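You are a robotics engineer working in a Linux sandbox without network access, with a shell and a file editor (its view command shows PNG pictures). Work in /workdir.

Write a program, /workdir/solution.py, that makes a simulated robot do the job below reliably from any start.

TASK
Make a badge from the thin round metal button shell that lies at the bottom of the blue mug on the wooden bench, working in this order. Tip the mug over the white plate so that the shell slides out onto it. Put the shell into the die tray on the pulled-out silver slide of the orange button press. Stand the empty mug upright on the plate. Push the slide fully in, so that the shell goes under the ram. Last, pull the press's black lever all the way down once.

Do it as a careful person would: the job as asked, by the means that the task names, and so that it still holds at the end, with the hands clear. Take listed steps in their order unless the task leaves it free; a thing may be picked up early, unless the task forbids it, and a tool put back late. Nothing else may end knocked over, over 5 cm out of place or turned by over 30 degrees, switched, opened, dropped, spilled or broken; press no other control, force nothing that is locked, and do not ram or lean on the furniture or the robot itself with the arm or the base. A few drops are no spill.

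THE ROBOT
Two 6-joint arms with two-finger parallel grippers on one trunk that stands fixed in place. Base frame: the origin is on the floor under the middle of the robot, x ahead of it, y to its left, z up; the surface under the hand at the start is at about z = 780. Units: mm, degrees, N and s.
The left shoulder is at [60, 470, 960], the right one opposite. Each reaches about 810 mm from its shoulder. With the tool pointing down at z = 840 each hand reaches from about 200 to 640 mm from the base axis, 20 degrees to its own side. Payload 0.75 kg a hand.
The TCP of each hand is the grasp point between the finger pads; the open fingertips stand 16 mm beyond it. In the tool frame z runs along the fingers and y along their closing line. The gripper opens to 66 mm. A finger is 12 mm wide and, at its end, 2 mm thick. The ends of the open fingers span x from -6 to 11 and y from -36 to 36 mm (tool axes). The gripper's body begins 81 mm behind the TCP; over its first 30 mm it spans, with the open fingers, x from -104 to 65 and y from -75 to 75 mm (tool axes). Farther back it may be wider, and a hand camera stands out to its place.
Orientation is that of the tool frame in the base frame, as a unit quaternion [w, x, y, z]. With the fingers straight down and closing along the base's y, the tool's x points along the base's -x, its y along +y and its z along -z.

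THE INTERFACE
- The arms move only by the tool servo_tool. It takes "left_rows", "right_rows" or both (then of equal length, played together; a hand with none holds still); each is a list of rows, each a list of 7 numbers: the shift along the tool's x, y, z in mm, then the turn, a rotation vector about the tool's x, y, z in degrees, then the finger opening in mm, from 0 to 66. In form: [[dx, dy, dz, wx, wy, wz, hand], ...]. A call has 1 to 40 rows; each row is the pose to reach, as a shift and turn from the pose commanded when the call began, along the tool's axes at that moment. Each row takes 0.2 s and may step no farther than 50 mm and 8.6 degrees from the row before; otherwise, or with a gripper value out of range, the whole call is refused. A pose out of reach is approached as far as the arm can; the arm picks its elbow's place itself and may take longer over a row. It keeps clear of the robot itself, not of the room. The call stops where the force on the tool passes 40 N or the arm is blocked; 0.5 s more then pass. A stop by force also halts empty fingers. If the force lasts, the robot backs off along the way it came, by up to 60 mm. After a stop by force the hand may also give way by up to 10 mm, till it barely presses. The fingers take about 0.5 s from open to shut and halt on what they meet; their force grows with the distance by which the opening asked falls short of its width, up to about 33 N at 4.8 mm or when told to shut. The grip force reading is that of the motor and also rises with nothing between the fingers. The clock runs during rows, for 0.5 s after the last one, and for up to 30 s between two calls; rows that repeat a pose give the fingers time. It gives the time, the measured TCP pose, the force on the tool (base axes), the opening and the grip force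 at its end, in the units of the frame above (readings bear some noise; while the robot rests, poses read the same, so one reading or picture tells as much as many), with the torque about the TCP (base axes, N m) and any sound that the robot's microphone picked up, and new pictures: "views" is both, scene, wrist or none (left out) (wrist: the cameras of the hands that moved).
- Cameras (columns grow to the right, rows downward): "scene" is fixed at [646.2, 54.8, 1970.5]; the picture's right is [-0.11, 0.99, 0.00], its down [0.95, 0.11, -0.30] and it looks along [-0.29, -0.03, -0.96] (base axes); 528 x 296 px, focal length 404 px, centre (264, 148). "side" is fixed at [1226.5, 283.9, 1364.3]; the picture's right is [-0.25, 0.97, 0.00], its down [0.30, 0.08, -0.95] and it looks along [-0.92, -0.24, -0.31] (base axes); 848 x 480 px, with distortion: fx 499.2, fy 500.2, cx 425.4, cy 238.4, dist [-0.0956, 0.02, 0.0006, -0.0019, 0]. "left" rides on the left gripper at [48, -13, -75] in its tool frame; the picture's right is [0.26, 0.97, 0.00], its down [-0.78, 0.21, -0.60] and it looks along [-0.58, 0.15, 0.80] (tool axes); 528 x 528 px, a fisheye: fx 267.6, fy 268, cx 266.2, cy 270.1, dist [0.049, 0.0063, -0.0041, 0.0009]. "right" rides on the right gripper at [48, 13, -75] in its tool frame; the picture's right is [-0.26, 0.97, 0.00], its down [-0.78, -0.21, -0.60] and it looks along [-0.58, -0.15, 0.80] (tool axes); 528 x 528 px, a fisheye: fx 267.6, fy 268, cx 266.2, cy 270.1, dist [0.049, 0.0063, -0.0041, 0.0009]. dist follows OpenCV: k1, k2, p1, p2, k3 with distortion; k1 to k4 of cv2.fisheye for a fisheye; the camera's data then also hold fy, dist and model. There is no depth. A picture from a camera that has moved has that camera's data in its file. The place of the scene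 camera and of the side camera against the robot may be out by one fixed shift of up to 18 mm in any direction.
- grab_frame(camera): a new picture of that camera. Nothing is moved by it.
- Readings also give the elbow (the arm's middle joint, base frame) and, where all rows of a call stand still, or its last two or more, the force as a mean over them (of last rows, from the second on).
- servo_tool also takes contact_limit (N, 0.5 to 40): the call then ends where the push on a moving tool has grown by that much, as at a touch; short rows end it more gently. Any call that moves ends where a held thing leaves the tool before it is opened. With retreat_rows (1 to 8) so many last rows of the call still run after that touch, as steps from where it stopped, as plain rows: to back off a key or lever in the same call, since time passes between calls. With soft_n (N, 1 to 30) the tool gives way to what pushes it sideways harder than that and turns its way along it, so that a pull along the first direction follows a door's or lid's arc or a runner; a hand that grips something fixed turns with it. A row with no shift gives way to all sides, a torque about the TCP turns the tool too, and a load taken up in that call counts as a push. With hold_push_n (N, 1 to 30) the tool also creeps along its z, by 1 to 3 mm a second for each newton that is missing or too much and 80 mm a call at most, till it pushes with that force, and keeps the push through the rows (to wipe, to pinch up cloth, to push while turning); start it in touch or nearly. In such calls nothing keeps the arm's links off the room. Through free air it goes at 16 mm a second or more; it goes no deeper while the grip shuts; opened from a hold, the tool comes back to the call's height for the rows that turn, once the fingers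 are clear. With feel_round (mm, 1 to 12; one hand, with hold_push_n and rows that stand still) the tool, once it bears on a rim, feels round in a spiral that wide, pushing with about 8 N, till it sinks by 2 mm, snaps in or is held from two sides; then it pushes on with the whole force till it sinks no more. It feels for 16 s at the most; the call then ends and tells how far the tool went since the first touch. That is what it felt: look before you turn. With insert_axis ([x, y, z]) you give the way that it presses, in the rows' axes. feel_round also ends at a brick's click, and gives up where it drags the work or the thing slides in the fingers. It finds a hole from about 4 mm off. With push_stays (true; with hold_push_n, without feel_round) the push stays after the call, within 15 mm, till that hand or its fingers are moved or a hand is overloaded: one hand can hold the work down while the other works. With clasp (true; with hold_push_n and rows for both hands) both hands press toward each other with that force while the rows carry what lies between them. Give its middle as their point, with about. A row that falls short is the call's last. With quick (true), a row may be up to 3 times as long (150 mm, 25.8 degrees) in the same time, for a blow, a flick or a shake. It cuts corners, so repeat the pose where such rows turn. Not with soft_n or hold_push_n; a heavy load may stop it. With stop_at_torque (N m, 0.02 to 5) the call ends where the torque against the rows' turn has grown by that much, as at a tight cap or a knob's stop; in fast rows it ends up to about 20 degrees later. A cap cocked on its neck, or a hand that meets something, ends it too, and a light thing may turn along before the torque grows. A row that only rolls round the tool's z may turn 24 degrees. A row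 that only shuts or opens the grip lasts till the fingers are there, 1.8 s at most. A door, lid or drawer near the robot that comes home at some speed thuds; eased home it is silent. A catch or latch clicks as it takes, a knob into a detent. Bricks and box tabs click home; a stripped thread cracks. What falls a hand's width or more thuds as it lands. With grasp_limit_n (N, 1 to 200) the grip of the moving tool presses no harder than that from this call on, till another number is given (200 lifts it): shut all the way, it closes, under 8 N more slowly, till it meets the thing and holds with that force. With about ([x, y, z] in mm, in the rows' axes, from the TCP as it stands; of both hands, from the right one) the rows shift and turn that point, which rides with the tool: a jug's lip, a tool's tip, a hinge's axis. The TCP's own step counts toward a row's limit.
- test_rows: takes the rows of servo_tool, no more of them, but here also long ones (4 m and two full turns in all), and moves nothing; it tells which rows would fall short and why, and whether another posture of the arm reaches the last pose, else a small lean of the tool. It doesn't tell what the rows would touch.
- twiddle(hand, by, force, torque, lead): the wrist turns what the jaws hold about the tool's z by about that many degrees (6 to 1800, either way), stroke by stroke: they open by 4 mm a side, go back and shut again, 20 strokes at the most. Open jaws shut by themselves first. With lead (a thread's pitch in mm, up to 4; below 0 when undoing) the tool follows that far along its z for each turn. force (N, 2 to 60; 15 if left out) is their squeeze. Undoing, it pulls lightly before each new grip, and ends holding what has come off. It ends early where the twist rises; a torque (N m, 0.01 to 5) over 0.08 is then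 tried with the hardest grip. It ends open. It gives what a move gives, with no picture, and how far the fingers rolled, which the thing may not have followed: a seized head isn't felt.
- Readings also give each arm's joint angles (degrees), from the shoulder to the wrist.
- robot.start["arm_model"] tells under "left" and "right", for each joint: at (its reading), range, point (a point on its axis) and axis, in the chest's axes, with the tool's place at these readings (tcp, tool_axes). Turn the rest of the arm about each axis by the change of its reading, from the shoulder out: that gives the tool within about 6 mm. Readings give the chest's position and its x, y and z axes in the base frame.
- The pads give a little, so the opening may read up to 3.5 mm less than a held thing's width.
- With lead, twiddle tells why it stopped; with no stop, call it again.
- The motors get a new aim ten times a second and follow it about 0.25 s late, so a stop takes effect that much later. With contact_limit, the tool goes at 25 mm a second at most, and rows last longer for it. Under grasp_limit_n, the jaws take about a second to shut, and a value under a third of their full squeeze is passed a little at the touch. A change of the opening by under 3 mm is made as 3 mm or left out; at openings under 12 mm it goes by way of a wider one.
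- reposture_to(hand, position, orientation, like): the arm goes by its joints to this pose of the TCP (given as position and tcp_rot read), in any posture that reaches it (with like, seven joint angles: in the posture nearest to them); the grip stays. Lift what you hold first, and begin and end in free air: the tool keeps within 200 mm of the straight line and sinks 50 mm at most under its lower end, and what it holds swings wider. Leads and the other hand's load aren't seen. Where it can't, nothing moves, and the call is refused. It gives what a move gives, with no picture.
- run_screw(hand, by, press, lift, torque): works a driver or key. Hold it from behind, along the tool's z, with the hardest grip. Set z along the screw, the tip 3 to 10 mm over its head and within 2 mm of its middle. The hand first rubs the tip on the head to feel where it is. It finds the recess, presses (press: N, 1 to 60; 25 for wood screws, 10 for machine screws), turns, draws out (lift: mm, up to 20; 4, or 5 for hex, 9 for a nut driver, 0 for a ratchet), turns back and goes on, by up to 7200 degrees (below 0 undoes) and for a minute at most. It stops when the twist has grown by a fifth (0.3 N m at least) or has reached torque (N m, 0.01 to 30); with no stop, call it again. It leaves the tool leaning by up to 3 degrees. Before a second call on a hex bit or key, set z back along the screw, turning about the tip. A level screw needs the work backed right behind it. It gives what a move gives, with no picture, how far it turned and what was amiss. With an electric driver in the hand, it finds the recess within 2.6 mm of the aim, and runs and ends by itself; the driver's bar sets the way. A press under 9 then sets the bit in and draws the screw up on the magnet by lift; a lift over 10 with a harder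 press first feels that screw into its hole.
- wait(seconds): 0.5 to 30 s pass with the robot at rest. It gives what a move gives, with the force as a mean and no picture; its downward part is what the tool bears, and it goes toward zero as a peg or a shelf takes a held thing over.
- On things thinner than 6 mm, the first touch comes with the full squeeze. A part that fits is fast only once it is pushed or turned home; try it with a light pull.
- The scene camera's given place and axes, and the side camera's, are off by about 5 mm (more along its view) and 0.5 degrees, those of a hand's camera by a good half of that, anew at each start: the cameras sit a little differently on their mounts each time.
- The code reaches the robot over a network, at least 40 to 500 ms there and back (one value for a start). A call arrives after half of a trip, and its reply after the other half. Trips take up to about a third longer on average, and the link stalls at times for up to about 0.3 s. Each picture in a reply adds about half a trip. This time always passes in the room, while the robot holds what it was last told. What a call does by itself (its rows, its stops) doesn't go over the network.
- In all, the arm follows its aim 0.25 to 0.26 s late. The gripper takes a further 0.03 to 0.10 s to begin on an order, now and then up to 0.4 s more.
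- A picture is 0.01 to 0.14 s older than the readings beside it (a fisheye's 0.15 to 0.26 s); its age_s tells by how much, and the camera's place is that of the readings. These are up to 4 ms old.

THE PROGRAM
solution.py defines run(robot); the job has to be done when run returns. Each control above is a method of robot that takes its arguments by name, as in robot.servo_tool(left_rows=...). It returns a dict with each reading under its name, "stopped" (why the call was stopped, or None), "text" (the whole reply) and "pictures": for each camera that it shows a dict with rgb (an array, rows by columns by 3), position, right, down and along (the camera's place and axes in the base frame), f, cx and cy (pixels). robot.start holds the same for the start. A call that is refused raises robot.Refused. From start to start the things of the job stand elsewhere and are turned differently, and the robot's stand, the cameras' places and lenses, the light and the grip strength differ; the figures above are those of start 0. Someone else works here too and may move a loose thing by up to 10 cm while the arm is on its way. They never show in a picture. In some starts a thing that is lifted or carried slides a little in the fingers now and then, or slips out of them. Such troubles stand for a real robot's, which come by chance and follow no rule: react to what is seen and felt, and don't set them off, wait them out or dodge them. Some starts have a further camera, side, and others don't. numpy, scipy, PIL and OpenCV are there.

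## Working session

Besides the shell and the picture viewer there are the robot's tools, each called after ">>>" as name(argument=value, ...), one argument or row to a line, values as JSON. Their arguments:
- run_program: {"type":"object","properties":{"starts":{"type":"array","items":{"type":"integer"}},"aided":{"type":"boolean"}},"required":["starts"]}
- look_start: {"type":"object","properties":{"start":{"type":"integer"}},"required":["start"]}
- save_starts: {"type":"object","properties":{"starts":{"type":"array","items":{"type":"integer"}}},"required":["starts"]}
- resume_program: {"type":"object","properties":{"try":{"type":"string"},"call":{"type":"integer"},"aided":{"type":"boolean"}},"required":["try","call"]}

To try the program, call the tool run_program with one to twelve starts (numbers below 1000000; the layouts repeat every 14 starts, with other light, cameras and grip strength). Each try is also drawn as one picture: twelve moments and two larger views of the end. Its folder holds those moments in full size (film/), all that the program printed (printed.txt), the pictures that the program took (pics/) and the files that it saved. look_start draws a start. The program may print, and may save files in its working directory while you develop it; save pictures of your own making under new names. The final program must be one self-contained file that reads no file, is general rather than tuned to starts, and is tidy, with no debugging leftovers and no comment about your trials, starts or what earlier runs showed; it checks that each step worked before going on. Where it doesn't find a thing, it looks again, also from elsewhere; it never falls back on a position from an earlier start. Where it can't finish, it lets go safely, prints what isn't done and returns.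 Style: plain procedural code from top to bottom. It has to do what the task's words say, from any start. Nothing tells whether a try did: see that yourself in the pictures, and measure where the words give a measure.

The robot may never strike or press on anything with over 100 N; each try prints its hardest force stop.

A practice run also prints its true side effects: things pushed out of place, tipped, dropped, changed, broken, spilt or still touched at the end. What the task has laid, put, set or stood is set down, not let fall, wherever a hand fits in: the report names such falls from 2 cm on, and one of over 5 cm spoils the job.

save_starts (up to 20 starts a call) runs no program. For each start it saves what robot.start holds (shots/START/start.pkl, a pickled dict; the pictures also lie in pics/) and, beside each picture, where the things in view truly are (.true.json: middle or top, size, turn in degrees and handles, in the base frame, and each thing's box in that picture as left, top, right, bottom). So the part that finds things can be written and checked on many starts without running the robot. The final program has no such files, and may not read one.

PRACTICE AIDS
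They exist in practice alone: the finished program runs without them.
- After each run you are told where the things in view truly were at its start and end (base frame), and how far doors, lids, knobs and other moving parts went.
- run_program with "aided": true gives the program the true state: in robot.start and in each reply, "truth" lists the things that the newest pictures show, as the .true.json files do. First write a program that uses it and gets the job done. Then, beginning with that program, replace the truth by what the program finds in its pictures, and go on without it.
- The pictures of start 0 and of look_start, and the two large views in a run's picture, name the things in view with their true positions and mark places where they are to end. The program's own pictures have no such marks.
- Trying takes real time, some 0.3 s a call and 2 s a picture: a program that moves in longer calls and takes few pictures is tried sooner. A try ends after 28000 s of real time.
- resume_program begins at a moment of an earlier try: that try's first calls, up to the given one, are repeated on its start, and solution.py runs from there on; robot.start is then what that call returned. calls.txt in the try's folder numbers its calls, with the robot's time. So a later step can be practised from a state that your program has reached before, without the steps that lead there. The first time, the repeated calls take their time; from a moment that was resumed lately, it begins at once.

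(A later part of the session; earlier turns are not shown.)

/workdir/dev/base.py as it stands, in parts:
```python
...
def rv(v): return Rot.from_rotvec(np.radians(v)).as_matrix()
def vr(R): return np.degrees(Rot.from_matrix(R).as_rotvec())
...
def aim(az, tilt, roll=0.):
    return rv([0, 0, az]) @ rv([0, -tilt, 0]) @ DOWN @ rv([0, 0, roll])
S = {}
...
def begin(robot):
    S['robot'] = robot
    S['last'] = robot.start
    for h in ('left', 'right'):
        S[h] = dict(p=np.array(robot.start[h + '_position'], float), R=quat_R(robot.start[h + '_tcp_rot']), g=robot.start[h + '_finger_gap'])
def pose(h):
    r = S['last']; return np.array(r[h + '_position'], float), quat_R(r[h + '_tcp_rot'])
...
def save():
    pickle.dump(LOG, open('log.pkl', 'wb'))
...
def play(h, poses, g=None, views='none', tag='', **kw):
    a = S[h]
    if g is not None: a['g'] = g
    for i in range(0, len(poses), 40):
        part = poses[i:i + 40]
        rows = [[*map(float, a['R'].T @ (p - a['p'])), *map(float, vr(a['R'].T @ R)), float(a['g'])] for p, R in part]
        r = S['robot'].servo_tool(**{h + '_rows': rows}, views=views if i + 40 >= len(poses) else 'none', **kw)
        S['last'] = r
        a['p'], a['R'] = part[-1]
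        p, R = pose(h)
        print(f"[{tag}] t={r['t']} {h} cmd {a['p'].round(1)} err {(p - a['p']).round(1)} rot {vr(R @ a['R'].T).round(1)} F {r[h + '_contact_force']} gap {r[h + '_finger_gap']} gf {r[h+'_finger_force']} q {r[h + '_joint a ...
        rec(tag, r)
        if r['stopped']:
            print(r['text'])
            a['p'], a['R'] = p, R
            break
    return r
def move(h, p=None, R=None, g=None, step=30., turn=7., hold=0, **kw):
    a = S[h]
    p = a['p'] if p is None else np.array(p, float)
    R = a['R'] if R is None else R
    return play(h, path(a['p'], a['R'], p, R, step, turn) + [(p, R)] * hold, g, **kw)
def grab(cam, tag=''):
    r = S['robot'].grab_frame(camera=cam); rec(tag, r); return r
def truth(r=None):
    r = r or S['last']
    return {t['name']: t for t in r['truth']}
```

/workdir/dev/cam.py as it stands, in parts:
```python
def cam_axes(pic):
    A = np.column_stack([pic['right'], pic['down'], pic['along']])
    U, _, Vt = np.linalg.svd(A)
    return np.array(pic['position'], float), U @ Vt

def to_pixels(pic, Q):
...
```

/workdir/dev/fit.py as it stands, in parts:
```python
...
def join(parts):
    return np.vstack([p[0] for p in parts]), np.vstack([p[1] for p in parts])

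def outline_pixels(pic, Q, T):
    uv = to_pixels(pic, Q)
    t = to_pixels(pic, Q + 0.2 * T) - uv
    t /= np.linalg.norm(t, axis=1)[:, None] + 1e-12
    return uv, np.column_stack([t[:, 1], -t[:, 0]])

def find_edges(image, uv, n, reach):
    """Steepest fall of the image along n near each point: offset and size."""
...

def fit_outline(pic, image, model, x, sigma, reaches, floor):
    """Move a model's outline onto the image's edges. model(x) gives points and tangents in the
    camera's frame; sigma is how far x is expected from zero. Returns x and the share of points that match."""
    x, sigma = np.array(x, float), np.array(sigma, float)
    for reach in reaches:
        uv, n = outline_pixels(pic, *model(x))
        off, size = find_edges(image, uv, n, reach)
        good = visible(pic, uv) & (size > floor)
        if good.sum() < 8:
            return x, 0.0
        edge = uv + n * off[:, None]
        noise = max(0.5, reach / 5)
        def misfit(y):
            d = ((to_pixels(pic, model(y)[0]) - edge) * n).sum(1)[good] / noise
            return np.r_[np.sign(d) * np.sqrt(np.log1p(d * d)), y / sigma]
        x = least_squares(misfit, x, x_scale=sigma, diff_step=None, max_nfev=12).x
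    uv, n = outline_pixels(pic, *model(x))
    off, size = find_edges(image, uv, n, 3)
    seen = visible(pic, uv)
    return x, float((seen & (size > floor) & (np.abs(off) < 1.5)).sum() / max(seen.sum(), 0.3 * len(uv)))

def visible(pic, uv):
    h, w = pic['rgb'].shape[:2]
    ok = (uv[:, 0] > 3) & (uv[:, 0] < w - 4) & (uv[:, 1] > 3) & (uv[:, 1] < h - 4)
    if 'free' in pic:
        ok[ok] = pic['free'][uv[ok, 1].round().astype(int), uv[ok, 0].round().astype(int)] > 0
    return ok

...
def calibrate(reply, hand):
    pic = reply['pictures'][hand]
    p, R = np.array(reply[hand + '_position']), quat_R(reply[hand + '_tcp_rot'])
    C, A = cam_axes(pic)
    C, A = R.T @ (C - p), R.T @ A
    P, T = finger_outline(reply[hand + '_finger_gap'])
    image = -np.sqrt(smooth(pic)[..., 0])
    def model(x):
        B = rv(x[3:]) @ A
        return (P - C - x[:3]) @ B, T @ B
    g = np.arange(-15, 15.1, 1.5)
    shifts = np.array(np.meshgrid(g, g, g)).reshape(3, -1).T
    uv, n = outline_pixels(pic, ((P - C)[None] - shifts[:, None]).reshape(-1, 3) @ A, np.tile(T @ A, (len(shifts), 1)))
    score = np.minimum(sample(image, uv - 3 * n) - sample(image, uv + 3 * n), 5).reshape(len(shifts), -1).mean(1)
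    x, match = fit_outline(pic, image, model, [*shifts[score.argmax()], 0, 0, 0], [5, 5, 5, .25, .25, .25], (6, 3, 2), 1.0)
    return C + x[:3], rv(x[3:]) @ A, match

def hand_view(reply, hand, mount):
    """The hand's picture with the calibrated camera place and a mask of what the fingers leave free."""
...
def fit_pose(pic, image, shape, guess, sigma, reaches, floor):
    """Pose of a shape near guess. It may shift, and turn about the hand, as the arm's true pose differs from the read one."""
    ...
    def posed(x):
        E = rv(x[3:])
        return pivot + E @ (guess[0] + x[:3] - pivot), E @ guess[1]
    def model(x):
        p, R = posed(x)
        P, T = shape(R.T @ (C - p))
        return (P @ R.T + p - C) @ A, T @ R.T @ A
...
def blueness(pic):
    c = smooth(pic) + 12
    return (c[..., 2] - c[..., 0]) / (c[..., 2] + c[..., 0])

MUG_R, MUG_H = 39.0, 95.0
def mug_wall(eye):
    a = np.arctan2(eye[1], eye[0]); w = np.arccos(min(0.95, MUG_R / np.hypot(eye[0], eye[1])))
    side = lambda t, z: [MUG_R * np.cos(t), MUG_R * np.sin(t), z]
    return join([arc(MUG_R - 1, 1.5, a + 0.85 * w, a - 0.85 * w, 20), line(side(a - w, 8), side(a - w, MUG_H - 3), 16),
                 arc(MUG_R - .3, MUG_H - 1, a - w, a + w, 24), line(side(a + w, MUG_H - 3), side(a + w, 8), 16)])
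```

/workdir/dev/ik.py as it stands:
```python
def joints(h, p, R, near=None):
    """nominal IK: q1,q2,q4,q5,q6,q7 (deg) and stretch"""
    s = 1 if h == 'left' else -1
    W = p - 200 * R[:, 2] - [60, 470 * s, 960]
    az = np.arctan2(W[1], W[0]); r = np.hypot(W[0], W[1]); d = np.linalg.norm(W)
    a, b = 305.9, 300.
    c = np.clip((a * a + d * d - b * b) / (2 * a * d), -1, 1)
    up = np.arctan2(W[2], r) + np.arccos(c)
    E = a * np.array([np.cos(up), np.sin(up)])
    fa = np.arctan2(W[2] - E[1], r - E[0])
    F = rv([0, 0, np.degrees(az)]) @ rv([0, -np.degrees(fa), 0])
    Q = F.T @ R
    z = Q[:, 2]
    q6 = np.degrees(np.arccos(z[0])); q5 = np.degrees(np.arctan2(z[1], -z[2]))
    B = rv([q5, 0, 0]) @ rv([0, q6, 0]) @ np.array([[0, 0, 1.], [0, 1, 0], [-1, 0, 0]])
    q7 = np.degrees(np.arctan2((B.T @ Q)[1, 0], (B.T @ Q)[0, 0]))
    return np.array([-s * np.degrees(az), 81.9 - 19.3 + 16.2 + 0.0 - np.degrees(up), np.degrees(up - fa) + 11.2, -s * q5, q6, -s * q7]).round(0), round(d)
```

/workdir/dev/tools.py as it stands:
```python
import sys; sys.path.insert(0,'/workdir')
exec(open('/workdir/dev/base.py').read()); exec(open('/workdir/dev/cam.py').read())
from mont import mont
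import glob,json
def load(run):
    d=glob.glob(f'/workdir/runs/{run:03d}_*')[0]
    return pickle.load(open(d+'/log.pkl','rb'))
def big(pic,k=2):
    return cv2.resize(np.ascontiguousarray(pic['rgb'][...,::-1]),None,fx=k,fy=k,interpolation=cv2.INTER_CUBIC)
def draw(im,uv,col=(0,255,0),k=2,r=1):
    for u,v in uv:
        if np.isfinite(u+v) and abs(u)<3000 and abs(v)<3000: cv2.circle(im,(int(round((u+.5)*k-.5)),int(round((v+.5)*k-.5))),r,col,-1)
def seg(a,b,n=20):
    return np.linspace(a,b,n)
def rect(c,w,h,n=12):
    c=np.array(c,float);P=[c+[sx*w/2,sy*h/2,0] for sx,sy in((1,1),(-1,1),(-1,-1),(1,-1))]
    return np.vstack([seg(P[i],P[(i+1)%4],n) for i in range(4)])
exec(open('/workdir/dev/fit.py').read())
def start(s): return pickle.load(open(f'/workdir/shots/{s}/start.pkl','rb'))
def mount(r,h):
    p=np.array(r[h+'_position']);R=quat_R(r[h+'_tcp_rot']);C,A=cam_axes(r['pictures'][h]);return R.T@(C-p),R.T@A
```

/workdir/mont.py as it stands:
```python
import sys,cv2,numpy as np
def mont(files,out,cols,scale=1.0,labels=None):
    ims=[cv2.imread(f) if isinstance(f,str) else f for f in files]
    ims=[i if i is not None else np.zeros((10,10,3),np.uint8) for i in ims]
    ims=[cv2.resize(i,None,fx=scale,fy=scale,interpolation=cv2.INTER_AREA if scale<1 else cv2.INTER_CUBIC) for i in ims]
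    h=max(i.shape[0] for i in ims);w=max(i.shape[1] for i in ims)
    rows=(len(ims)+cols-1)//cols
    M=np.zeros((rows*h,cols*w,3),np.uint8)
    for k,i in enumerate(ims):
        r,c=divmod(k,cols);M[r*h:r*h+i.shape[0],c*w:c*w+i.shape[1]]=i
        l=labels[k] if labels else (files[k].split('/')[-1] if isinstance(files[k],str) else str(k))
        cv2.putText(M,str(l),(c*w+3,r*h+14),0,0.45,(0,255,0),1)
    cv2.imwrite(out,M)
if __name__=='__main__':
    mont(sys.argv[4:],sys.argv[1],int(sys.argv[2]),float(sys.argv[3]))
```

View /workdir/m.png

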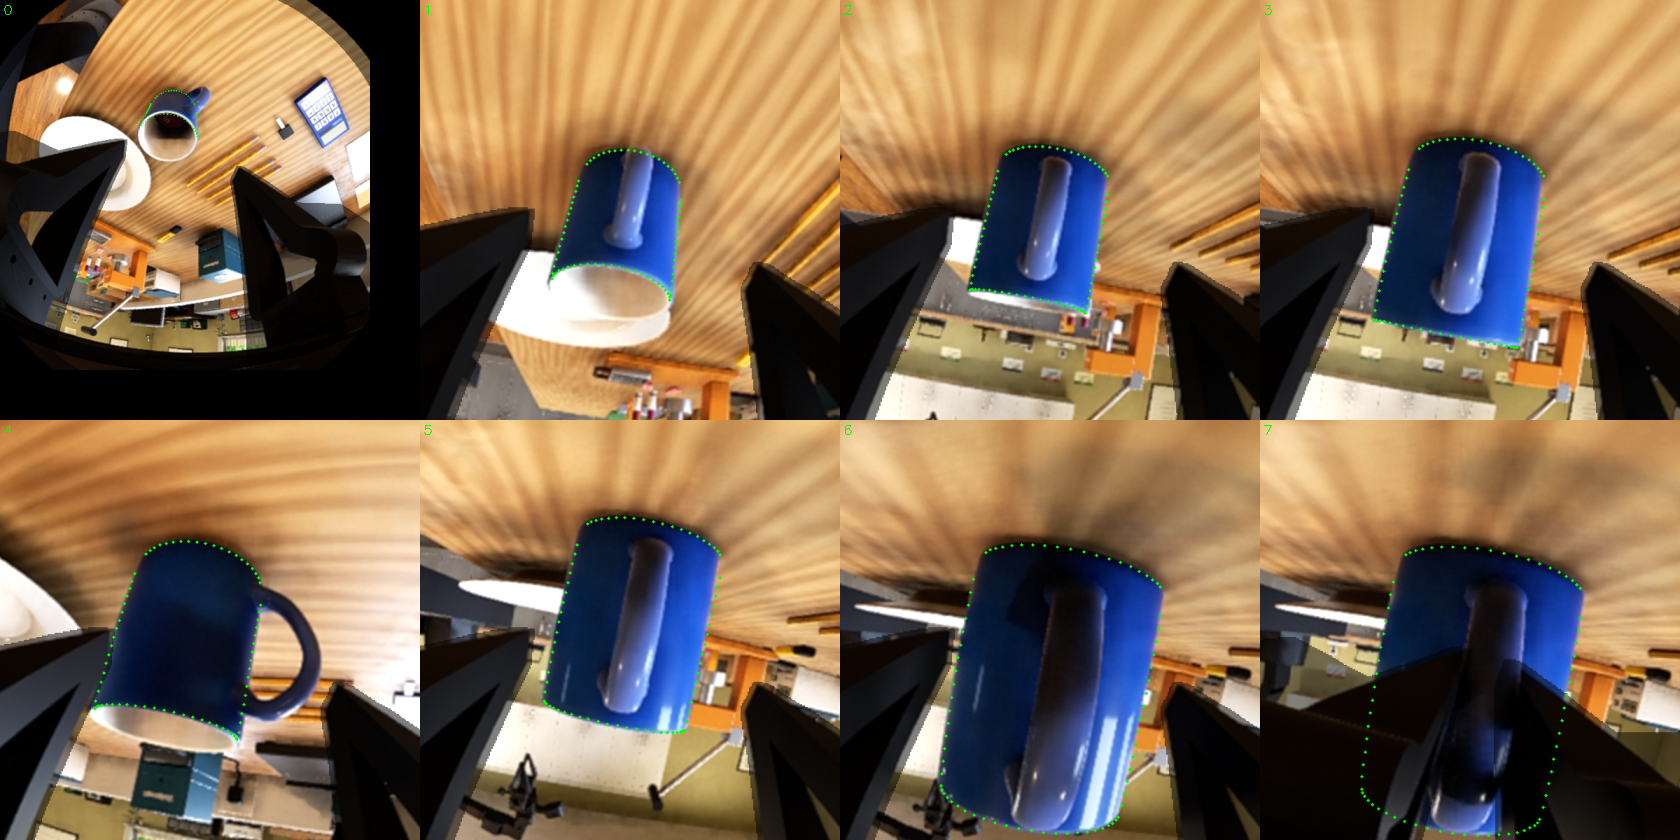

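```bash
cd /workdir/dev; cat >> base.py <<'E'
def settle(h, p, R, tol=1.5, n=5, views='none', tag='settle', **kw):
    a = S[h]
    for i in range(n):
        q, Q = pose(h)
        e, w = p - q, vr(R @ Q.T)
        if np.linalg.norm(e) < tol and np.linalg.norm(w) < 1.0: break
        move(h, a['p'] + e, rv(w) @ a['R'], step=10, turn=4, hold=1, tag=tag, **kw)
    print('   settled', i, (pose(h)[0] - p).round(1), vr(pose(h)[1] @ R.T).round(1))
def look(h, tag):
    r = move(h, views='wrist', tag=tag)
    return hand_view(r, h, S['mount'][h])
def show(r):
    T = truth(r)
    for n in ('mug', 'button shell', 'dinner plate'):
        if n in T: print('     ', n, T[n]['centre'], 'yaw', T[n]['yaw'], 'tilt', T[n]['tilt'], T[n].get('foot_top_z'), T[n].get('handles'))
E
cat > e3.py <<'E'
def inhand(prev, tag):
    pic = look('left', tag); show(S['last'])
    p0, R0 = pic['tcp']
    (p, R), match, x = fit_pose(pic, blueness(pic), mug_wall, (p0 + R0 @ prev[0], R0 @ prev[1]), [4, 4, 4, 5, 5, 5], (12, 8, 4, 2), 0.06)
    held = (R0.T @ (p - p0), R0.T @ R)
    print('   held', held[0].round(1), 'pitch', np.degrees(np.arcsin(-held[1][2, 2])).round(1), 'side', np.degrees(np.arcsin(held[1][1, 2])).round(1), round(match, 2))
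    return held
def run(robot):
    begin(robot)
    S['mount'] = {h: calibrate(robot.start, h) for h in ('left', 'right')}
    T = truth(robot.start)
    mug = (np.array([*T['button shell']['centre'][:2], 780.]), rv([0, 0, 90])); pl = np.array(T['dinner plate']['centre'])
    print(robot.test_rows(left_rows=[[0, 0, 0, 0, 0, 0, 66], [-900, 0, 0, 0, 0, 0, 66]]))
    P = 40
    G = aim(180, 90 - P); g = np.array([57, 0, 33.5])
    def goal(back): return mug[0] + mug[1] @ (g - back * G[:, 2]), mug[1] @ G
    move('left', *goal(90), tag='pre')
    for back in (50, 20, 0):
        settle('left', *goal(back), tol=4 if back else 1.5)
        pic = look('left', f'back{back}')
        mug, match, x = fit_pose(pic, blueness(pic), mug_wall, mug, [8, 8, 6, 3, 3, 3], (16, 10, 5, 3, 2), 0.06)
        print('   mug', mug[0].round(1), x.round(1), match)
    r = move('left', g=0, hold=4, tag='shut')
    p0, R0 = pose('left')
    held = (R0.T @ (mug[0] - p0), R0.T @ mug[1])
    held = inhand(held, 'held0')
    settle('left', p0 + [0, 0, 20], R0, tol=5); held = inhand(held, 'held1')
    settle('left', p0 + [0, 0, 60], R0, tol=5); held = inhand(held, 'held2')
    az = -85
    def mugpose(roll, q, lip, low):
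        R = aim(az, 90 - q, roll)
        m = R @ held[1][:, 2]; base = held[0]
        u = np.array([0, 0, -1.]) + m * m[2]; u /= np.linalg.norm(u) + 1e-9
        top = R @ base + 95 * m
        p = np.array([lip[0], lip[1], 0.]) - top - 39 * u * min(1, abs(roll) / 60)
        p[2] = low - min((top + 39 * u)[2], (R @ base + 39 * u)[2])
        return p, R, np.degrees(np.arcsin(m[2]))
    lip = pl[:2] + [-10, -36]
    p, R, el = mugpose(0, P, lip, 850)
    settle('left', p, R, tol=8); held = inhand(held, 'over')
    last = np.array([0, P, 850])
    for nxt in ((-90, 40, 850), (-160, 40, 835), (-165, 35, 825), (-165, 28, 812), (-165, 23, 805), (-165, 18, 803), (-165, 10, 803)):
        off = S['left']['p'] - pose('left')[0]
        poses = [mugpose(x[0], x[1], lip, x[2])[:2] for x in np.linspace(last, nxt, int(max(abs(nxt[0] - last[0]) / 5, abs(nxt[1] - last[1]))) + 1)[1:]]
        last = np.array(nxt)
        print('elev', mugpose(nxt[0], nxt[1], lip, nxt[2])[2])
        r = play('left', [(p + off, R) for p, R in poses], tag=f'roll{nxt}')
        settle('left', *poses[-1], tol=4, n=2)
        held = inhand(held, f'roll{nxt}')
    settle('left', pose('left')[0] + [0, 0, 60], S['left']['R'], tol=8); held = inhand(held, 'up')
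    show(grab('scene'))
    save()
E
cat base.py cam.py fit.py e3.py > ../solution.py
```

```text
(no output)
```

>>> run_program(
  starts=[0],
  aided=true,
)

```text
start 0: the program ran to its end; ended at 67 s after 42 calls; force stops 1, the hardest at 40 N; side effects: mug tipped; picture: runs/004_start0/film.png
truly, at the start (base frame, mm): mug middle [470.0, 248.0, 827.0], turned 90.0 degrees; dinner plate middle [422.0, 12.0, 792.0], turned -3.0 degrees; button shell middle [470.0, 230.0, 790.0], turned 90.0 degrees; button press die slide inside top [550.0, -250.0, 807.0], turned -90.0 degrees; button press die slide middle [541.0, -250.0, 808.0], slid to 100.0 (shut 0.0, open 100.0); button press lever middle [632.0, -250.0, 1065.0], turned to -0.0 degrees (shut 0.0, open 48.0)
truly, at the end (base frame, mm): mug middle [480.0, 183.0, 836.0], turned -2.0 degrees; dinner plate middle [422.0, 7.0, 792.0], turned -3.0 degrees; button shell middle [473.0, 192.0, 800.0], turned -94.0 degrees; button press die slide inside top [550.0, -250.0, 807.0], turned -90.0 degrees; button press die slide middle [541.0, -250.0, 808.0], slid to 100.0 (shut 0.0, open 100.0); button press lever middle [632.0, -250.0, 1065.0], turned to -0.0 degrees (shut 0.0, open 48.0); pencil middle [611.0, 214.0, 783.0], turned -52.0 degrees; pencil middle [643.0, 214.0, 783.0], turned 89.0 degrees; button press ram middle [650.0, -250.0, 874.0], slid to 0.0 (shut 0.0, open 35.0); highlighter middle [720.0, -78.0, 787.0], turned 96.0 degrees; button press middle [625.0, -250.0, 875.0], turned -90.0 degrees; pencil middle [682.0, 214.0, 783.0], turned 95.0 degrees
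truly, parts that move: button press die slide slides from 0 (shut) to 100 (open) mm: 100 at the start, 100 to 100 on the way, 100 at the end; button press lever turns from 0 (shut) to 48 (open) degrees: -0 at the start, -0 to -0 on the way, -0 at the end; electric pencil sharpener shavings drawer slides from 0 (shut) to 55 (open) mm: 0 at the start, 0 to 0 on the way, 0 at the end; button press ram slides from 0 (shut) to 35 (open) mm: 0 at the start, 0 to 0 on the way, 0 at the end
cp_rot: [-0.373, -0.482, 0.586, -0.534]
left_contact_force: [1.4, -1.0, 1.0]
left_moment: [0.99, 0.07, 0.68]
left_finger_gap: 0.0
left_finger_force: 25.9
left_joint angles: [39.1, 33.8, 0.0, 103.7, 119.2, 55.1, 20.9]
left_elbow: [228.0, 334.0, 1176.0]
right_position: [300.1, -470.3, 1158.5]
right_tcp_rot: [-0.004, -0.002, 1.0, -0.001]
right_contact_force: [-0.2, -0.1, 0.0]
right_moment: [0.06, -0.01, -0.02]
right_finger_gap: 66.0
right_finger_force: 0.1
right_joint angles: [0.0, -19.3, 0.0, 90.7, -0.1, 109.1, -0.2]
right_elbow: [17.0, -470.0, 1263.0]
left joints allow a turn about the tool's z of: [190.0, -150.0]
chest position: [-0.3, -0.0, 960.0]
chest axes: [[1.0, 0.0, 0.0002], [0.0, 1.0, 0.0], [-0.0002, 0.0, 1.0]]
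stops so far: 1, the hardest at 40 N
stopped in row 3 (left hand): the force on the tool passed its limit at 40 N (the readings are from after the stop); the commanded pose is now the measured one
   settled 1 [-2.  -3.8 13.5] [-1.2 -0.7 -0.6]
[roll(-165, 10, 803)] t=62.2 left cmd [400.8   9.1 924.8] err [-0.1  0.   0.1] rot [ 0.1 -0.2 -0.1] F [1.5, -0.4, 0.1] gap 0.0 gf 25.9 q [39.1, 33.8, 0.0, 103.7, 119.2, 55.1, 20.9] stop None
      mug [480.0, 183.0, 836.0] yaw -2.0 tilt 89 [770.0, 902.0] [[491.0, 175.0, 888.0]]
      button shell [473.0, 192.0, 800.0] yaw -94.0 tilt 166 [788.0, 813.0] None
      dinner plate [422.0, 7.0, 792.0] yaw -3.0 tilt 0 [780.0, 805.0] None
   held [ 1.5  1.6 71.8] pitch 30.6 side 4.1 0.0
[settle] t=64.4 left cmd [400.8   9.1 984.8] err [ -2.1   1.  -17.3] rot [ 1.2  1.2 -0.4] F [-0.6, -0.9, -9.9] gap 0.0 gf 25.8 q [39.0, 27.6, 0.0, 103.3, 113.3, 51.7, 30.5] stop None
[settle] t=65.7 left cmd [ 402.8    8.1 1002.2] err [ -1.2   0.8 -17.7] rot [ 1.2  1.2 -0.4] F [2.7, -0.7, -9.0] gap 0.0 gf 25.5 q [39.0, 26.2, 0.0, 102.6, 113.4, 51.4, 30.7] stop None
   settled 2 [ 0.9 -0.2 -0.4] [0. 0. 0.]
[up] t=66.7 left cmd [ 402.8    8.1 1002.2] err [ -0.3   0.7 -15.2] rot [ 0.9  1.2 -0.2] F [8.1, -4.6, -8.0] gap 0.0 gf 26.1 q [39.0, 26.0, 0.0, 102.6, 113.7, 51.3, 30.7] stop None
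      mug [480.0, 183.0, 836.0] yaw -2.0 tilt 89 [770.0, 902.0] [[491.0, 175.0, 888.0]]
      button shell [473.0, 192.0, 800.0] yaw -94.0 tilt 166 [788.0, 813.0] None
      dinner plate [422.0, 7.0, 792.0] yaw -3.0 tilt 0 [780.0, 805.0] None
   held [ 1.5  1.6 71.8] pitch 30.6 side 4.1 0.0
      mug [480.0, 183.0, 836.0] yaw -2.0 tilt 89 [770.0, 902.0] [[491.0, 175.0, 888.0]]
      dinner plate [422.0, 7.0, 792.0] yaw -3.0 tilt 0 [780.0, 805.0] None
```

```bash
cd /workdir; head -75 runs/004_start0/printed.txt | grep -v "^right_\|dinner\|^chest\|button shell" | cut -c1-330 | head -52; python3 mont.py m.png 5 0.7 $(ls runs/004_start0/pics/*_left.png | grep -v 000_ | sort | head -10)
```

```text
[pre] t=4.1 left cmd [470.  355.9 871.4] err [-2.7  2.4  1.9] rot [0.6 0.1 0.7] F [-12.8, -0.7, 2.0] gap 66.0 gf 0.1 q [-5.6, 25.9, 0.0, 106.1, 55.0, 67.3, -126.6] stop None
[settle] t=6.0 left cmd [472.7 322.9 843.7] err [-1.   1.2  1.5] rot [0.6 0.1 0.1] F [-12.9, 0.0, 4.9] gap 66.0 gf 0.1 q [-1.0, 30.5, 0.0, 105.1, 58.8, 63.6, -128.7] stop None
   settled 1 [ 1.7 -1.2 -0.4] [-0.   0.1 -0.6]
[back50] t=6.9 left cmd [472.7 322.9 843.7] err [-0.5  1.2  1. ] rot [0.5 0.1 0.1] F [-13.4, 0.7, 4.1] gap 66.0 gf 0.1 q [-1.0, 30.7, 0.0, 105.0, 58.8, 63.6, -128.7] stop None
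   mug [472.3 229.5 782.4] [ 1.3 -1.5  3.8  0.9 -0.4  0.3] 0.8026315789473685
[settle] t=8.6 left cmd [472.  299.9 828.8] err [3.  1.7 3.9] rot [ 0.  -0.5 -0.1] F [3.1, 0.7, 6.7] gap 66.0 gf 0.0 q [2.3, 32.0, 0.0, 105.3, 61.7, 59.6, -129.6] stop None
[settle] t=9.7 left cmd [468.6 299.4 826. ] err [2.4 1.  1.5] rot [ 0.3 -0.5 -0.1] F [4.1, 0.7, 2.4] gap 66.0 gf 0.1 q [2.7, 32.0, 0.0, 106.2, 61.7, 58.6, -129.5] stop None
   settled 2 [-0.5 -0.7 -2.3] [ 0.3 -0.1  0. ]
[back20] t=10.6 left cmd [468.6 299.4 826. ] err [2.2 0.9 1.3] rot [ 0.2 -0.4 -0.1] F [3.7, 1.7, 2.3] gap 66.0 gf 0.0 q [2.7, 32.0, 0.0, 106.2, 61.7, 58.6, -129.5] stop None
   mug [471.7 226.5 782.7] [-0.1 -0.3 -3.8 -3.2  0.6 -0. ] 0.8157894736842105
[settle] t=12.2 left cmd [469.2 283.9 812.4] err [0.2 2.3 1. ] rot [ 0.8 -0.2  0.2] F [-11.8, 1.4, 5.5] gap 66.0 gf 0.1 q [3.7, 35.2, 0.0, 106.0, 66.3, 58.9, -132.6] stop None
[settle] t=13.3 left cmd [471.3 282.6 812.8] err [-0.1  1.6  0.4] rot [0.5 0.2 0.1] F [-12.9, 1.4, 5.6] gap 66.0 gf 0.0 q [3.8, 36.0, 0.0, 105.1, 66.7, 59.8, -132.9] stop None
   settled 2 [-0.3 -0.6 -0.6] [-0.3  0.4 -0.1]
[back0] t=14.3 left cmd [471.3 282.6 812.8] err [0.1 1.5 0.4] rot [0.5 0.2 0.1] F [-11.3, 0.4, 5.8] gap 66.0 gf 0.1 q [3.8, 36.0, 0.0, 105.1, 66.7, 59.9, -132.9] stop None
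   mug [470.4 226.3 782.9] [-0.5  0.4 -0.9 -1.   1.2 -0.1] 0.8933333333333333
[shut] t=16.5 left cmd [471.3 282.6 812.8] err [0.5 1.1 0.9] rot [ 0.3 -0.1  0. ] F [-10.1, 3.0, 5.7] gap 15.3 gf 33.1 q [3.8, 36.0, 0.0, 105.0, 66.8, 59.9, -133.3] stop None
[held0] t=17.4 left cmd [471.3 282.6 812.8] err [0.6 1.1 0.9] rot [ 0.3 -0.1  0. ] F [-9.7, 1.9, 5.4] gap 15.3 gf 33.2 q [3.8, 36.0, 0.0, 105.0, 66.8, 59.9, -133.3] stop None
      mug [471.0, 247.0, 827.0] yaw 88.0 tilt 0 [780.0, 875.0] [[473.0, 301.0, 835.0]]
   held [-10.4   0.5  64.4] pitch 40.6 side -0.0 0.97
[settle] t=19.1 left cmd [471.2 282.6 832.8] err [ -2.8   1.3 -16.8] rot [0.5 2.  0.1] F [9.6, -1.3, -13.2] gap 15.0 gf 33.2 q [3.8, 35.7, 0.0, 105.0, 65.6, 60.8, -130.6] stop None
[settle] t=20.4 left cmd [474.6 282.4 850.5] err [ -3.2   1.2 -15.7] rot [0.7 1.8 0.1] F [10.4, -1.1, -11.1] gap 14.6 gf 33.0 q [3.8, 32.8, 0.0, 105.5, 65.4, 60.8, -130.5] stop None
   settled 2 [-0.4 -0.1  1.1] [ 0.2 -0.2 -0.1]
[held1] t=21.3 left cmd [474.6 282.4 850.5] err [ -3.3   1.1 -15.4] rot [0.7 1.8 0.1] F [7.2, -1.3, -10.7] gap 14.6 gf 32.7 q [3.8, 32.8, 0.0, 105.5, 65.4, 60.9, -130.5] stop None
      mug [470.0, 240.0, 839.0] yaw 89.0 tilt 16 [777.0, 902.0] [[470.0, 289.0, 862.0]]
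   held [ 3.2 -0.1 63.8] pitch 27.9 side -0.1 0.75
[settle] t=23.1 left cmd [475.1 282.6 889.1] err [ -5.    1.  -19.2] rot [0.8 2.1 0. ] F [1.6, -2.2, -13.0] gap 14.3 gf 33.0 q [3.8, 28.1, 0.0, 105.3, 62.8, 63.2, -124.9] stop None
   settled 1 [-1.7 -0.1 -3.8] [ 0.1  0.3 -0. ]
[held2] t=24.0 left cmd [475.1 282.6 889.1] err [ -4.9   1.  -18.9] rot [0.8 2.  0.1] F [1.1, -0.8, -12.5] gap 13.9 gf 33.5 q [3.8, 28.0, 0.0, 105.2, 62.8, 63.2, -124.9] stop None
      mug [469.0, 235.0, 849.0] yaw 90.0 tilt 52 [774.0, 925.0] [[469.0, 261.0, 896.0]]
   held [ 1.8  0.5 71.7] pitch 31.0 side 4.7 0.37
[settle] t=27.4 left cmd [402.7  42.4 923.2] err [ 46.5 156.8 -37.6] rot [-0.9  1.7 -3.6] F [-7.7, 2.6, -1.6] gap 0.0 gf 25.7 q [16.5, 24.2, 0.0, 107.5, 68.1, 53.5, -118.5] stop stopped in row 10 (left hand): the held thing left the tool; the commanded pose is now the measured one
t: 27.4
left_position: [449.2, 199.2, 885.6]
left_tcp_rot: [0.313, 0.63, 0.643, -0.303]
left_contact_force: [-7.7, 2.6, -1.6]
left_moment: [0.07, -0.18, 0.31]
left_finger_gap: 0.0
left_finger_force: 25.7
left_joint angles: [16.5, 24.2, 0.0, 107.5, 68.1, 53.5, -118.5]
left_elbow: [230.1, 420.0, 1209.1]
left joints allow a turn about the tool's z of: [50.0, -290.0]
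stopped in row 10 (left hand): the held thing left the tool; the commanded pose is now the measured one
[settle] t=31.7 left cmd [397.8  43.4 904.3] err [0.1 1.9 5.5] rot [-0.3 -0.3 -0.3] F [-9.7, 9.8, 2.5] gap 0.0 gf 25.5 q [39.9, 24.1, 0.0, 100.8, 68.6, 35.8, -97.4] stop None
   settled 2 [0.1 1.9 5.5] [-0.3 -0.3 -0.3]
[over] t=32.6 left cmd [397.8  43.4 904.3] err [0.6 1.6 5.3] rot [-0.1 -0.2 -0.1] F [-10.5, 9.9, 3.0] gap 0.0 gf 25.2 q [40.0, 24.2, 0.0, 100.7, 68.3, 35.5, -96.8] stop None
      mug [474.0, 184.0, 836.0] yaw -3.0 tilt 89 [770.0, 901.0] [[484.0, 176.0, 888.0]]
   held [ 1.8  0.5 71.7] pitch 31.0 side 4.7 0.0
elev 15.534784998340577
[roll(-90, 40, 850)] t=37.1 left cmd [322.5 -26.  928.7] err [1.8 2.7 4. ] rot [-0.1 -0.6  0.1] F [-7.6, 9.1, 3.6] gap 0.0 gf 25.8 q [53.8, 21.7, 0.0, 99.6, 62.4, 26.3, 8.7] stop None
   settled 0 [ 1.1  1.2 -1.3] [-0.1 -0.6  0.1]
[roll(-90, 40, 850)] t=38.0 left cmd [322.5 -26.  928.7] err [1.9 2.3 4.2] rot [-0.2 -0.3  0.2] F [-6.5, 9.4, 3.2] gap 0.0 gf 25.6 q [53.8, 21.7, 0.0, 99.6, 62.6, 26.3, 8.6] stop None
      mug [474.0, 184.0, 836.0] yaw -3.0 tilt 89 [770.0, 901.0] [[484.0, 176.0, 888.0]]
```

View /workdir/m.png

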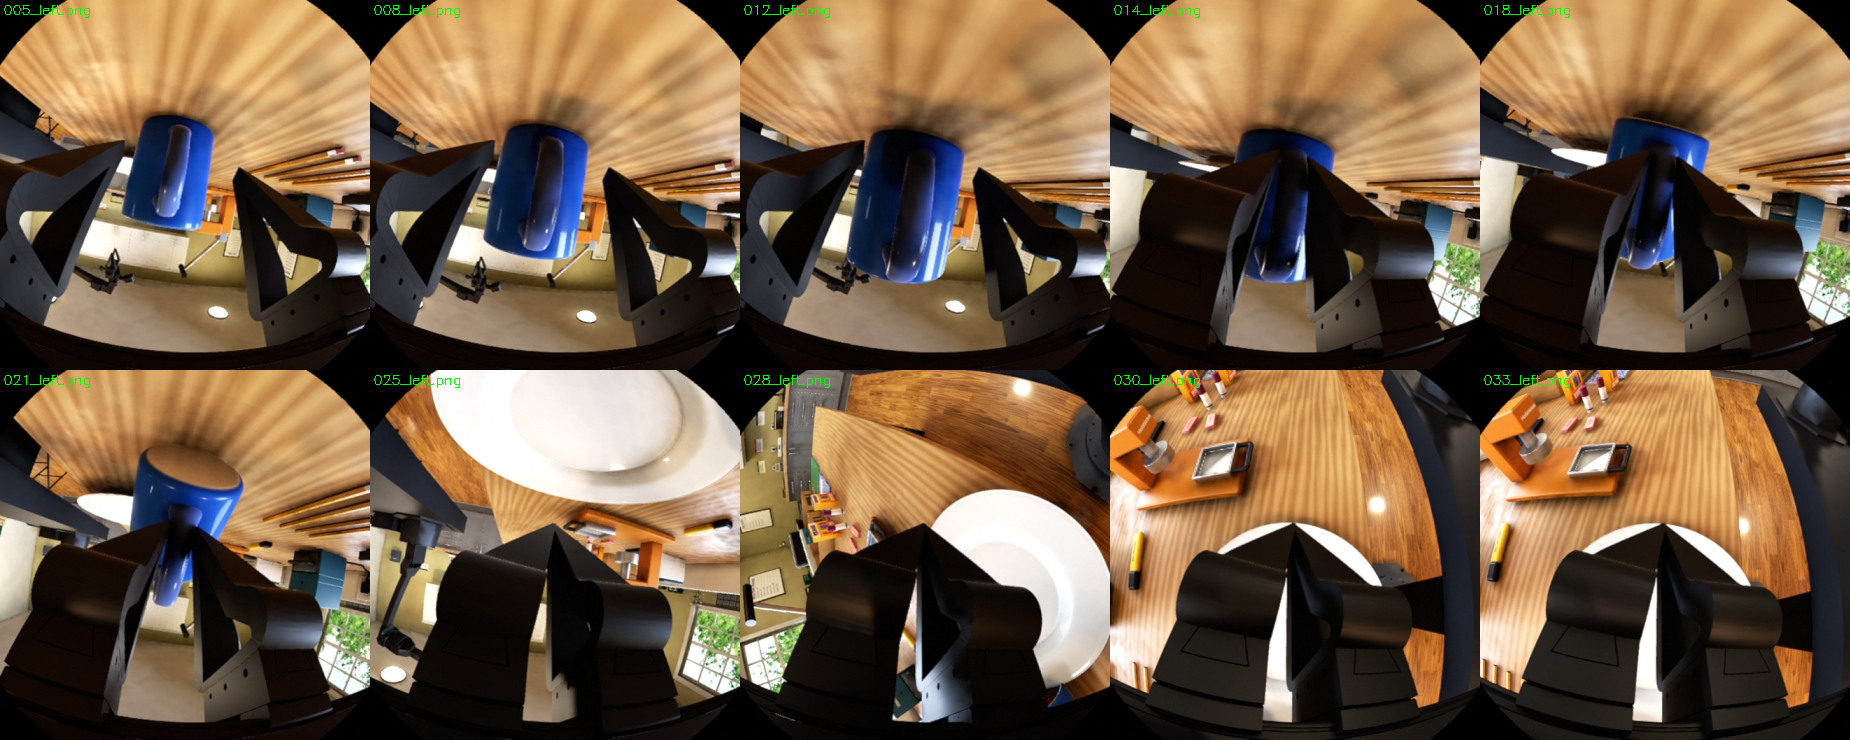

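```bash
cd /workdir/dev
head -c 1500 /workdir/runs/004_start0/printed.txt | head -1 | cut -c1-700
python3 - <<'E'
import re
s=open('fit.py').read()
a=s.index('def fit_outline');b=s.index('def visible')
s=s[:a]+'''def fit_outline(pic, image, outline, place, x, sigma, reaches, floor):
    """Move an outline onto the image's edges. outline(x) gives its points and tangents, place(x) its pose
    in the camera's frame; sigma is how far x is expected from zero. Returns x and the share of points that match."""
    x, sigma = np.array(x, float), np.array(sigma, float)
    for reach in (*reaches, None):
        P, T = outline(x)
        t, M = place(x)
        uv, n = outline_pixels(pic, P @ M.T + t, T @ M.T)
        off, size = find_edges(image, uv, n, reach or 3)
        seen = visible(pic, uv)
        good = seen & (size > floor)
        if good.sum() < 8:
            return x, 0.0
        if reach is None:
            return x, float((good & (np.abs(off) < 1.5)).sum() / max(seen.sum(), 0.3 * len(uv)))
        P, edge, n = P[good], (uv + n * off[:, None])[good], n[good]
        def misfit(y):
            t, M = place(y)
            d = ((to_pixels(pic, P @ M.T + t) - edge) * n).sum(1) / max(0.5, reach / 5)
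            return np.r_[np.sign(d) * np.sqrt(np.log1p(d * d)), y / sigma]
        x = least_squares(misfit, x, x_scale=sigma, max_nfev=15).x

'''+s[b:]
s=s.replace('''    def model(x):
        B = rv(x[3:]) @ A
        return (P - C - x[:3]) @ B, T @ B
''','''    def place(x):
        B = (rv(x[3:]) @ A).T
        return -B @ (C + x[:3]), B
''').replace("fit_outline(pic, image, model, [*shifts","fit_outline(pic, image, lambda x: (P, T), place, [*shifts")
s=s.replace('''    def model(x):
        p, R = posed(x)
        P, T = shape(R.T @ (C - p))
        return (P @ R.T + p - C) @ A, T @ R.T @ A
    x, match = fit_outline(pic, image, model, np.zeros(6)''','''    def place(x):
        p, R = posed(x)
        return A.T @ (p - C), A.T @ R
    def outline(x):
        p, R = posed(x)
        return shape(R.T @ (C - p))
    x, match = fit_outline(pic, image, outline, place, np.zeros(6)''')
s+='''
from scipy.interpolate import CubicSpline
HANDLE = CubicSpline(range(8), [[41, 0, 17], [56, 0, 24], [66, 0, 35], [72, 0, 49], [73, 0, 61], [68, 0, 73], [58, 0, 80], [47, 0, 79]])
def unit(v):
    return v / (np.linalg.norm(v, axis=-1, keepdims=True) + 1e-12)
def mug_outline(eye):
    u = np.linspace(0.5, 6.7, 22)
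    P, T = HANDLE(u), unit(HANDLE(u, 1))
    N = np.cross([0, 1., 0], T)
    n = unit(np.cross(T, P - eye))
    a, b = 4.3 * (n * N).sum(1), 6.7 * n[:, 1]
    side = ((4.3 * a)[:, None] * N + np.outer(6.7 * b, [0, 1, 0])) / np.hypot(a, b)[:, None]
    P, T = np.vstack([P + side, P - side]), np.vstack([T, -T])
    along = eye + (P - eye)[:, None] * np.linspace(0.3, 2.5, 90)[None, :, None]
    clear = ~((np.hypot(along[..., 0], along[..., 1]) < MUG_R + 2) & (np.abs(along[..., 2] - MUG_H / 2) < MUG_H / 2 + 2)).any(1)
    return join([mug_wall(eye), (P[clear], T[clear])])
'''
open('fit.py','w').write(s)
E
cat > a7.py <<'E'
from tools import *
exec(open('ik.py').read())
L=load(2);s0=start(0)
M={h:calibrate(s0,h) for h in('left','right')}
ims=[]
for tag,r,c in L:
    if tag in('mug1','mug5'):
        pic=hand_view(r,'left',M['left'])
        g=(np.array([470,230,780.]),rv([0,0,90]))
        (p,R),match,x=fit_pose(pic,blueness(pic),mug_outline,g,[8,8,6,3,3,3],(16,10,5,3,2),0.06)
        print(tag,x.round(1),match)
        C,A=cam_axes(pic);P,T=mug_outline(R.T@(C-p));im=big(pic,4);uv,n=outline_pixels(pic,(P@R.T+p-C)@A,T@R.T@A);draw(im,uv,r=2,k=4);draw(im,uv+2*n,(0,0,255),r=1,k=4);ims.append(im[450:1200,600:1350])
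mont(ims,'/workdir/m.png',2,0.8)
for m in ((470,180),(470,280),(570,230)):
    print(joints('left',np.array([m[0],m[1]+72,835.]),aim(0,60)),joints('left',np.array([m[0]-60,m[1]+72,870.]),aim(0,60)))
for pl in ((421,-66),(543,-7),(506,74),(422,12)):
    print(joints('left',np.array([pl[0],pl[1]+72,845.]),aim(-10,60)),joints('left',np.array([pl[0],pl[1]+20,915.]),aim(-10,80,130)))
E
python3 a7.py
```

```text
{'stopped': None, 'text': 'left hand would fall short: row 2 (row 2: joint 5 at its end (1 is at the shoulder); short by 687.0 mm and 0.0 degrees; no clear posture reaches the last pose from here)', 'left hand would fall short': 'row 2 (row 2: joint 5 at its end (1 is at the shoulder); short by 687.0 mm and 0.0 degrees; no clear posture reaches the last pose from here)', 'truth': [{'name': 'mug', 'centre': [470.0, 248.0, 827.0], 'size': [116.0, 78.0, 95.0], 'yaw': 90.0, 'tilt': 0, 'foot_top_z': [780.0, 875.0], 'handles': [[470.0, 302.0, 835.0]]}, {'name': 'dinner plate', 'centre': [422.0, 12.0, 792.0], 'size': [270.0, 266.0, 25.0], 'yaw': -3.0, 'tilt': 0, 'foot_top_z': [780.0, 805.0]}, {'nam
mug1 [ 0.8 -5.8  8.8  1.3  1.   2.5] 0.6434782608695652
mug5 [ 8.5 -4.4  2.   0.7  1.8 -0.9] 0.7787610619469026
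(array([  43.,   26.,  127., -120.,   43.,  153.]), 323) (array([  51.,   15.,  136., -110.,   46.,  149.]), 281)
(array([  26.,   21.,  139., -146.,   43.,  167.]), 266) (array([  34.,    8.,  150., -135.,   43.,  162.]), 213)
(array([  27.,   32.,  114., -133.,   32.,  152.]), 377) (array([  31.,   20.,  127., -128.,   35.,  150.]), 324)
(array([ 66.,  43.,  88., -85.,  46., 119.]), 474) (array([ 71.,  48.,  77., -98.,  60.,  -6.]), 510)
(array([ 50.,  45.,  84., -92.,  34., 115.]), 488) (array([  56.,   48.,   76., -109.,   48.,   -3.]), 512)
(array([  47.,   33.,  108., -113.,   34.,  138.]), 403) (array([  54.,   35.,  102., -121.,   52.,   14.]), 425)
(array([ 62.,  33., 107., -98.,  43., 134.]), 404) (array([  67.,   37.,   99., -107.,   60.,    7.]), 437)
```

View /workdir/m.png

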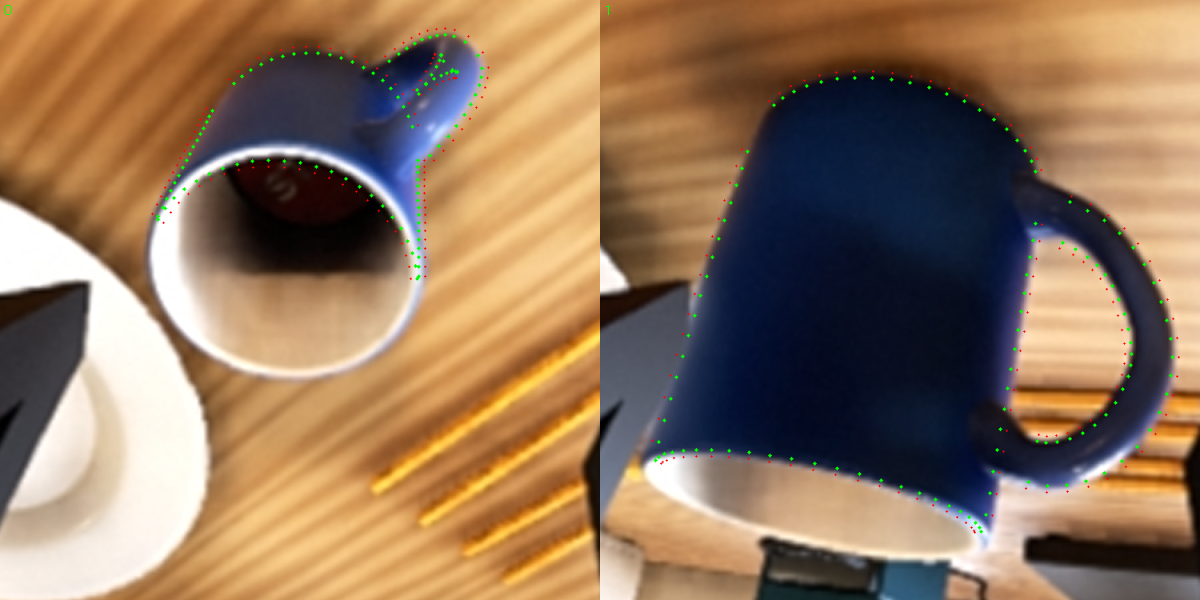

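```bash
cd /workdir/dev; cat > e4.py <<'E'
def inhand(prev, tag):
    pic = look('left', tag); show(S['last'])
    p0, R0 = pic['tcp']
    (p, R), match, x = fit_pose(pic, blueness(pic), mug_outline, (p0 + R0 @ prev[0], R0 @ prev[1]), [4, 4, 4, 5, 5, 5], (12, 8, 4, 2), 0.06)
    held = (R0.T @ (p - p0), R0.T @ R)
    print('   held', held[0].round(1), 'rot', vr(held[1] @ S['G']).round(1), round(match, 2), 'foot', p.round(0), 'tilt', np.degrees(np.arccos(R[2, 2])).round(0))
    return held
def run(robot):
    begin(robot)
    S['mount'] = {h: calibrate(robot.start, h) for h in ('left', 'right')}
    T = truth(robot.start)
    mug = (np.array([*T['button shell']['centre'][:2], 780.]), rv([0, 0, 90])); pl = np.array(T['dinner plate']['centre'])
    P = 33
    G = S['G'] = aim(-90, 90 - P); g = np.array([71, 0, 54]) + G @ [-3.2, 0, 6]
    def goal(back): return mug[0] + mug[1] @ (g - back * G[:, 2]), mug[1] @ G
    move('left', *goal(110), tag='pre')
    for back in (70, 32, 0):
        settle('left', *goal(back), tol=4 if back > 40 else 1.5)
        pic = look('left', f'back{back}')
        mug, match, x = fit_pose(pic, blueness(pic), mug_outline, mug, [8, 8, 6, 3, 3, 3], (16, 10, 5, 3, 2), 0.06)
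        print('   mug', mug[0].round(1), x.round(1), match)
        S['left']['g'] = 22
    r = move('left', g=0, hold=4, tag='shut')
    p0, R0 = pose('left')
    held = (R0.T @ (mug[0] - p0), R0.T @ mug[1])
    held = inhand(held, 'held0')
    settle('left', p0 + [0, 0, 20], R0, tol=5); held = inhand(held, 'held1')
    settle('left', p0 + [0, 0, 60], R0, tol=5); held = inhand(held, 'held2')
    if abs(vr(held[1] @ G)).max() > 20: return save()
    az = -10
    def mugpose(roll, q, lip, low):
        R = aim(az, 90 - q, roll)
        m = R @ held[1][:, 2]; base = held[0]
        u = np.array([0, 0, -1.]) + m * m[2]; u /= np.linalg.norm(u) + 1e-9
        top = R @ base + 95 * m
        p = np.array([lip[0], lip[1], 0.]) - top - 39 * u * min(1, abs(roll) / 60)
        p[2] = low - min((top + 39 * u)[2], (R @ base + 39 * u)[2])
        return p, R, np.degrees(np.arcsin(m[2]))
    lip = pl[:2] + [22, 28]
    p, R, el = mugpose(0, P, lip, 850)
    settle('left', p, R, tol=8); held = inhand(held, 'over')
    last = np.array([0, P, 850])
    for nxt in ((70, 20, 845), (105, 15, 828), (115, 15, 815), (122, 15, 808), (130, 15, 803), (145, 15, 803)):
        off = S['left']['p'] - pose('left')[0]
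        poses = [mugpose(x[0], x[1], lip, x[2])[:2] for x in np.linspace(last, nxt, int(max(abs(nxt[0] - last[0]) / 3, abs(nxt[1] - last[1]))) + 2)[1:]]
        last = np.array(nxt)
        print('elev', mugpose(nxt[0], nxt[1], lip, nxt[2])[2])
        r = play('left', [(p + off, R) for p, R in poses], tag=f'roll{nxt}')
        if r['stopped']: return save()
        settle('left', *poses[-1], tol=4, n=2)
        held = inhand(held, f'roll{nxt}')
    settle('left', pose('left')[0] + [0, 0, 60], S['left']['R'], tol=8); held = inhand(held, 'up')
    show(grab('scene'))
    save()
E
sed -i "s/print(r\['text'\])/pass/" base.py
cat base.py cam.py fit.py e4.py > ../solution.py
```

```text
(no output)
```

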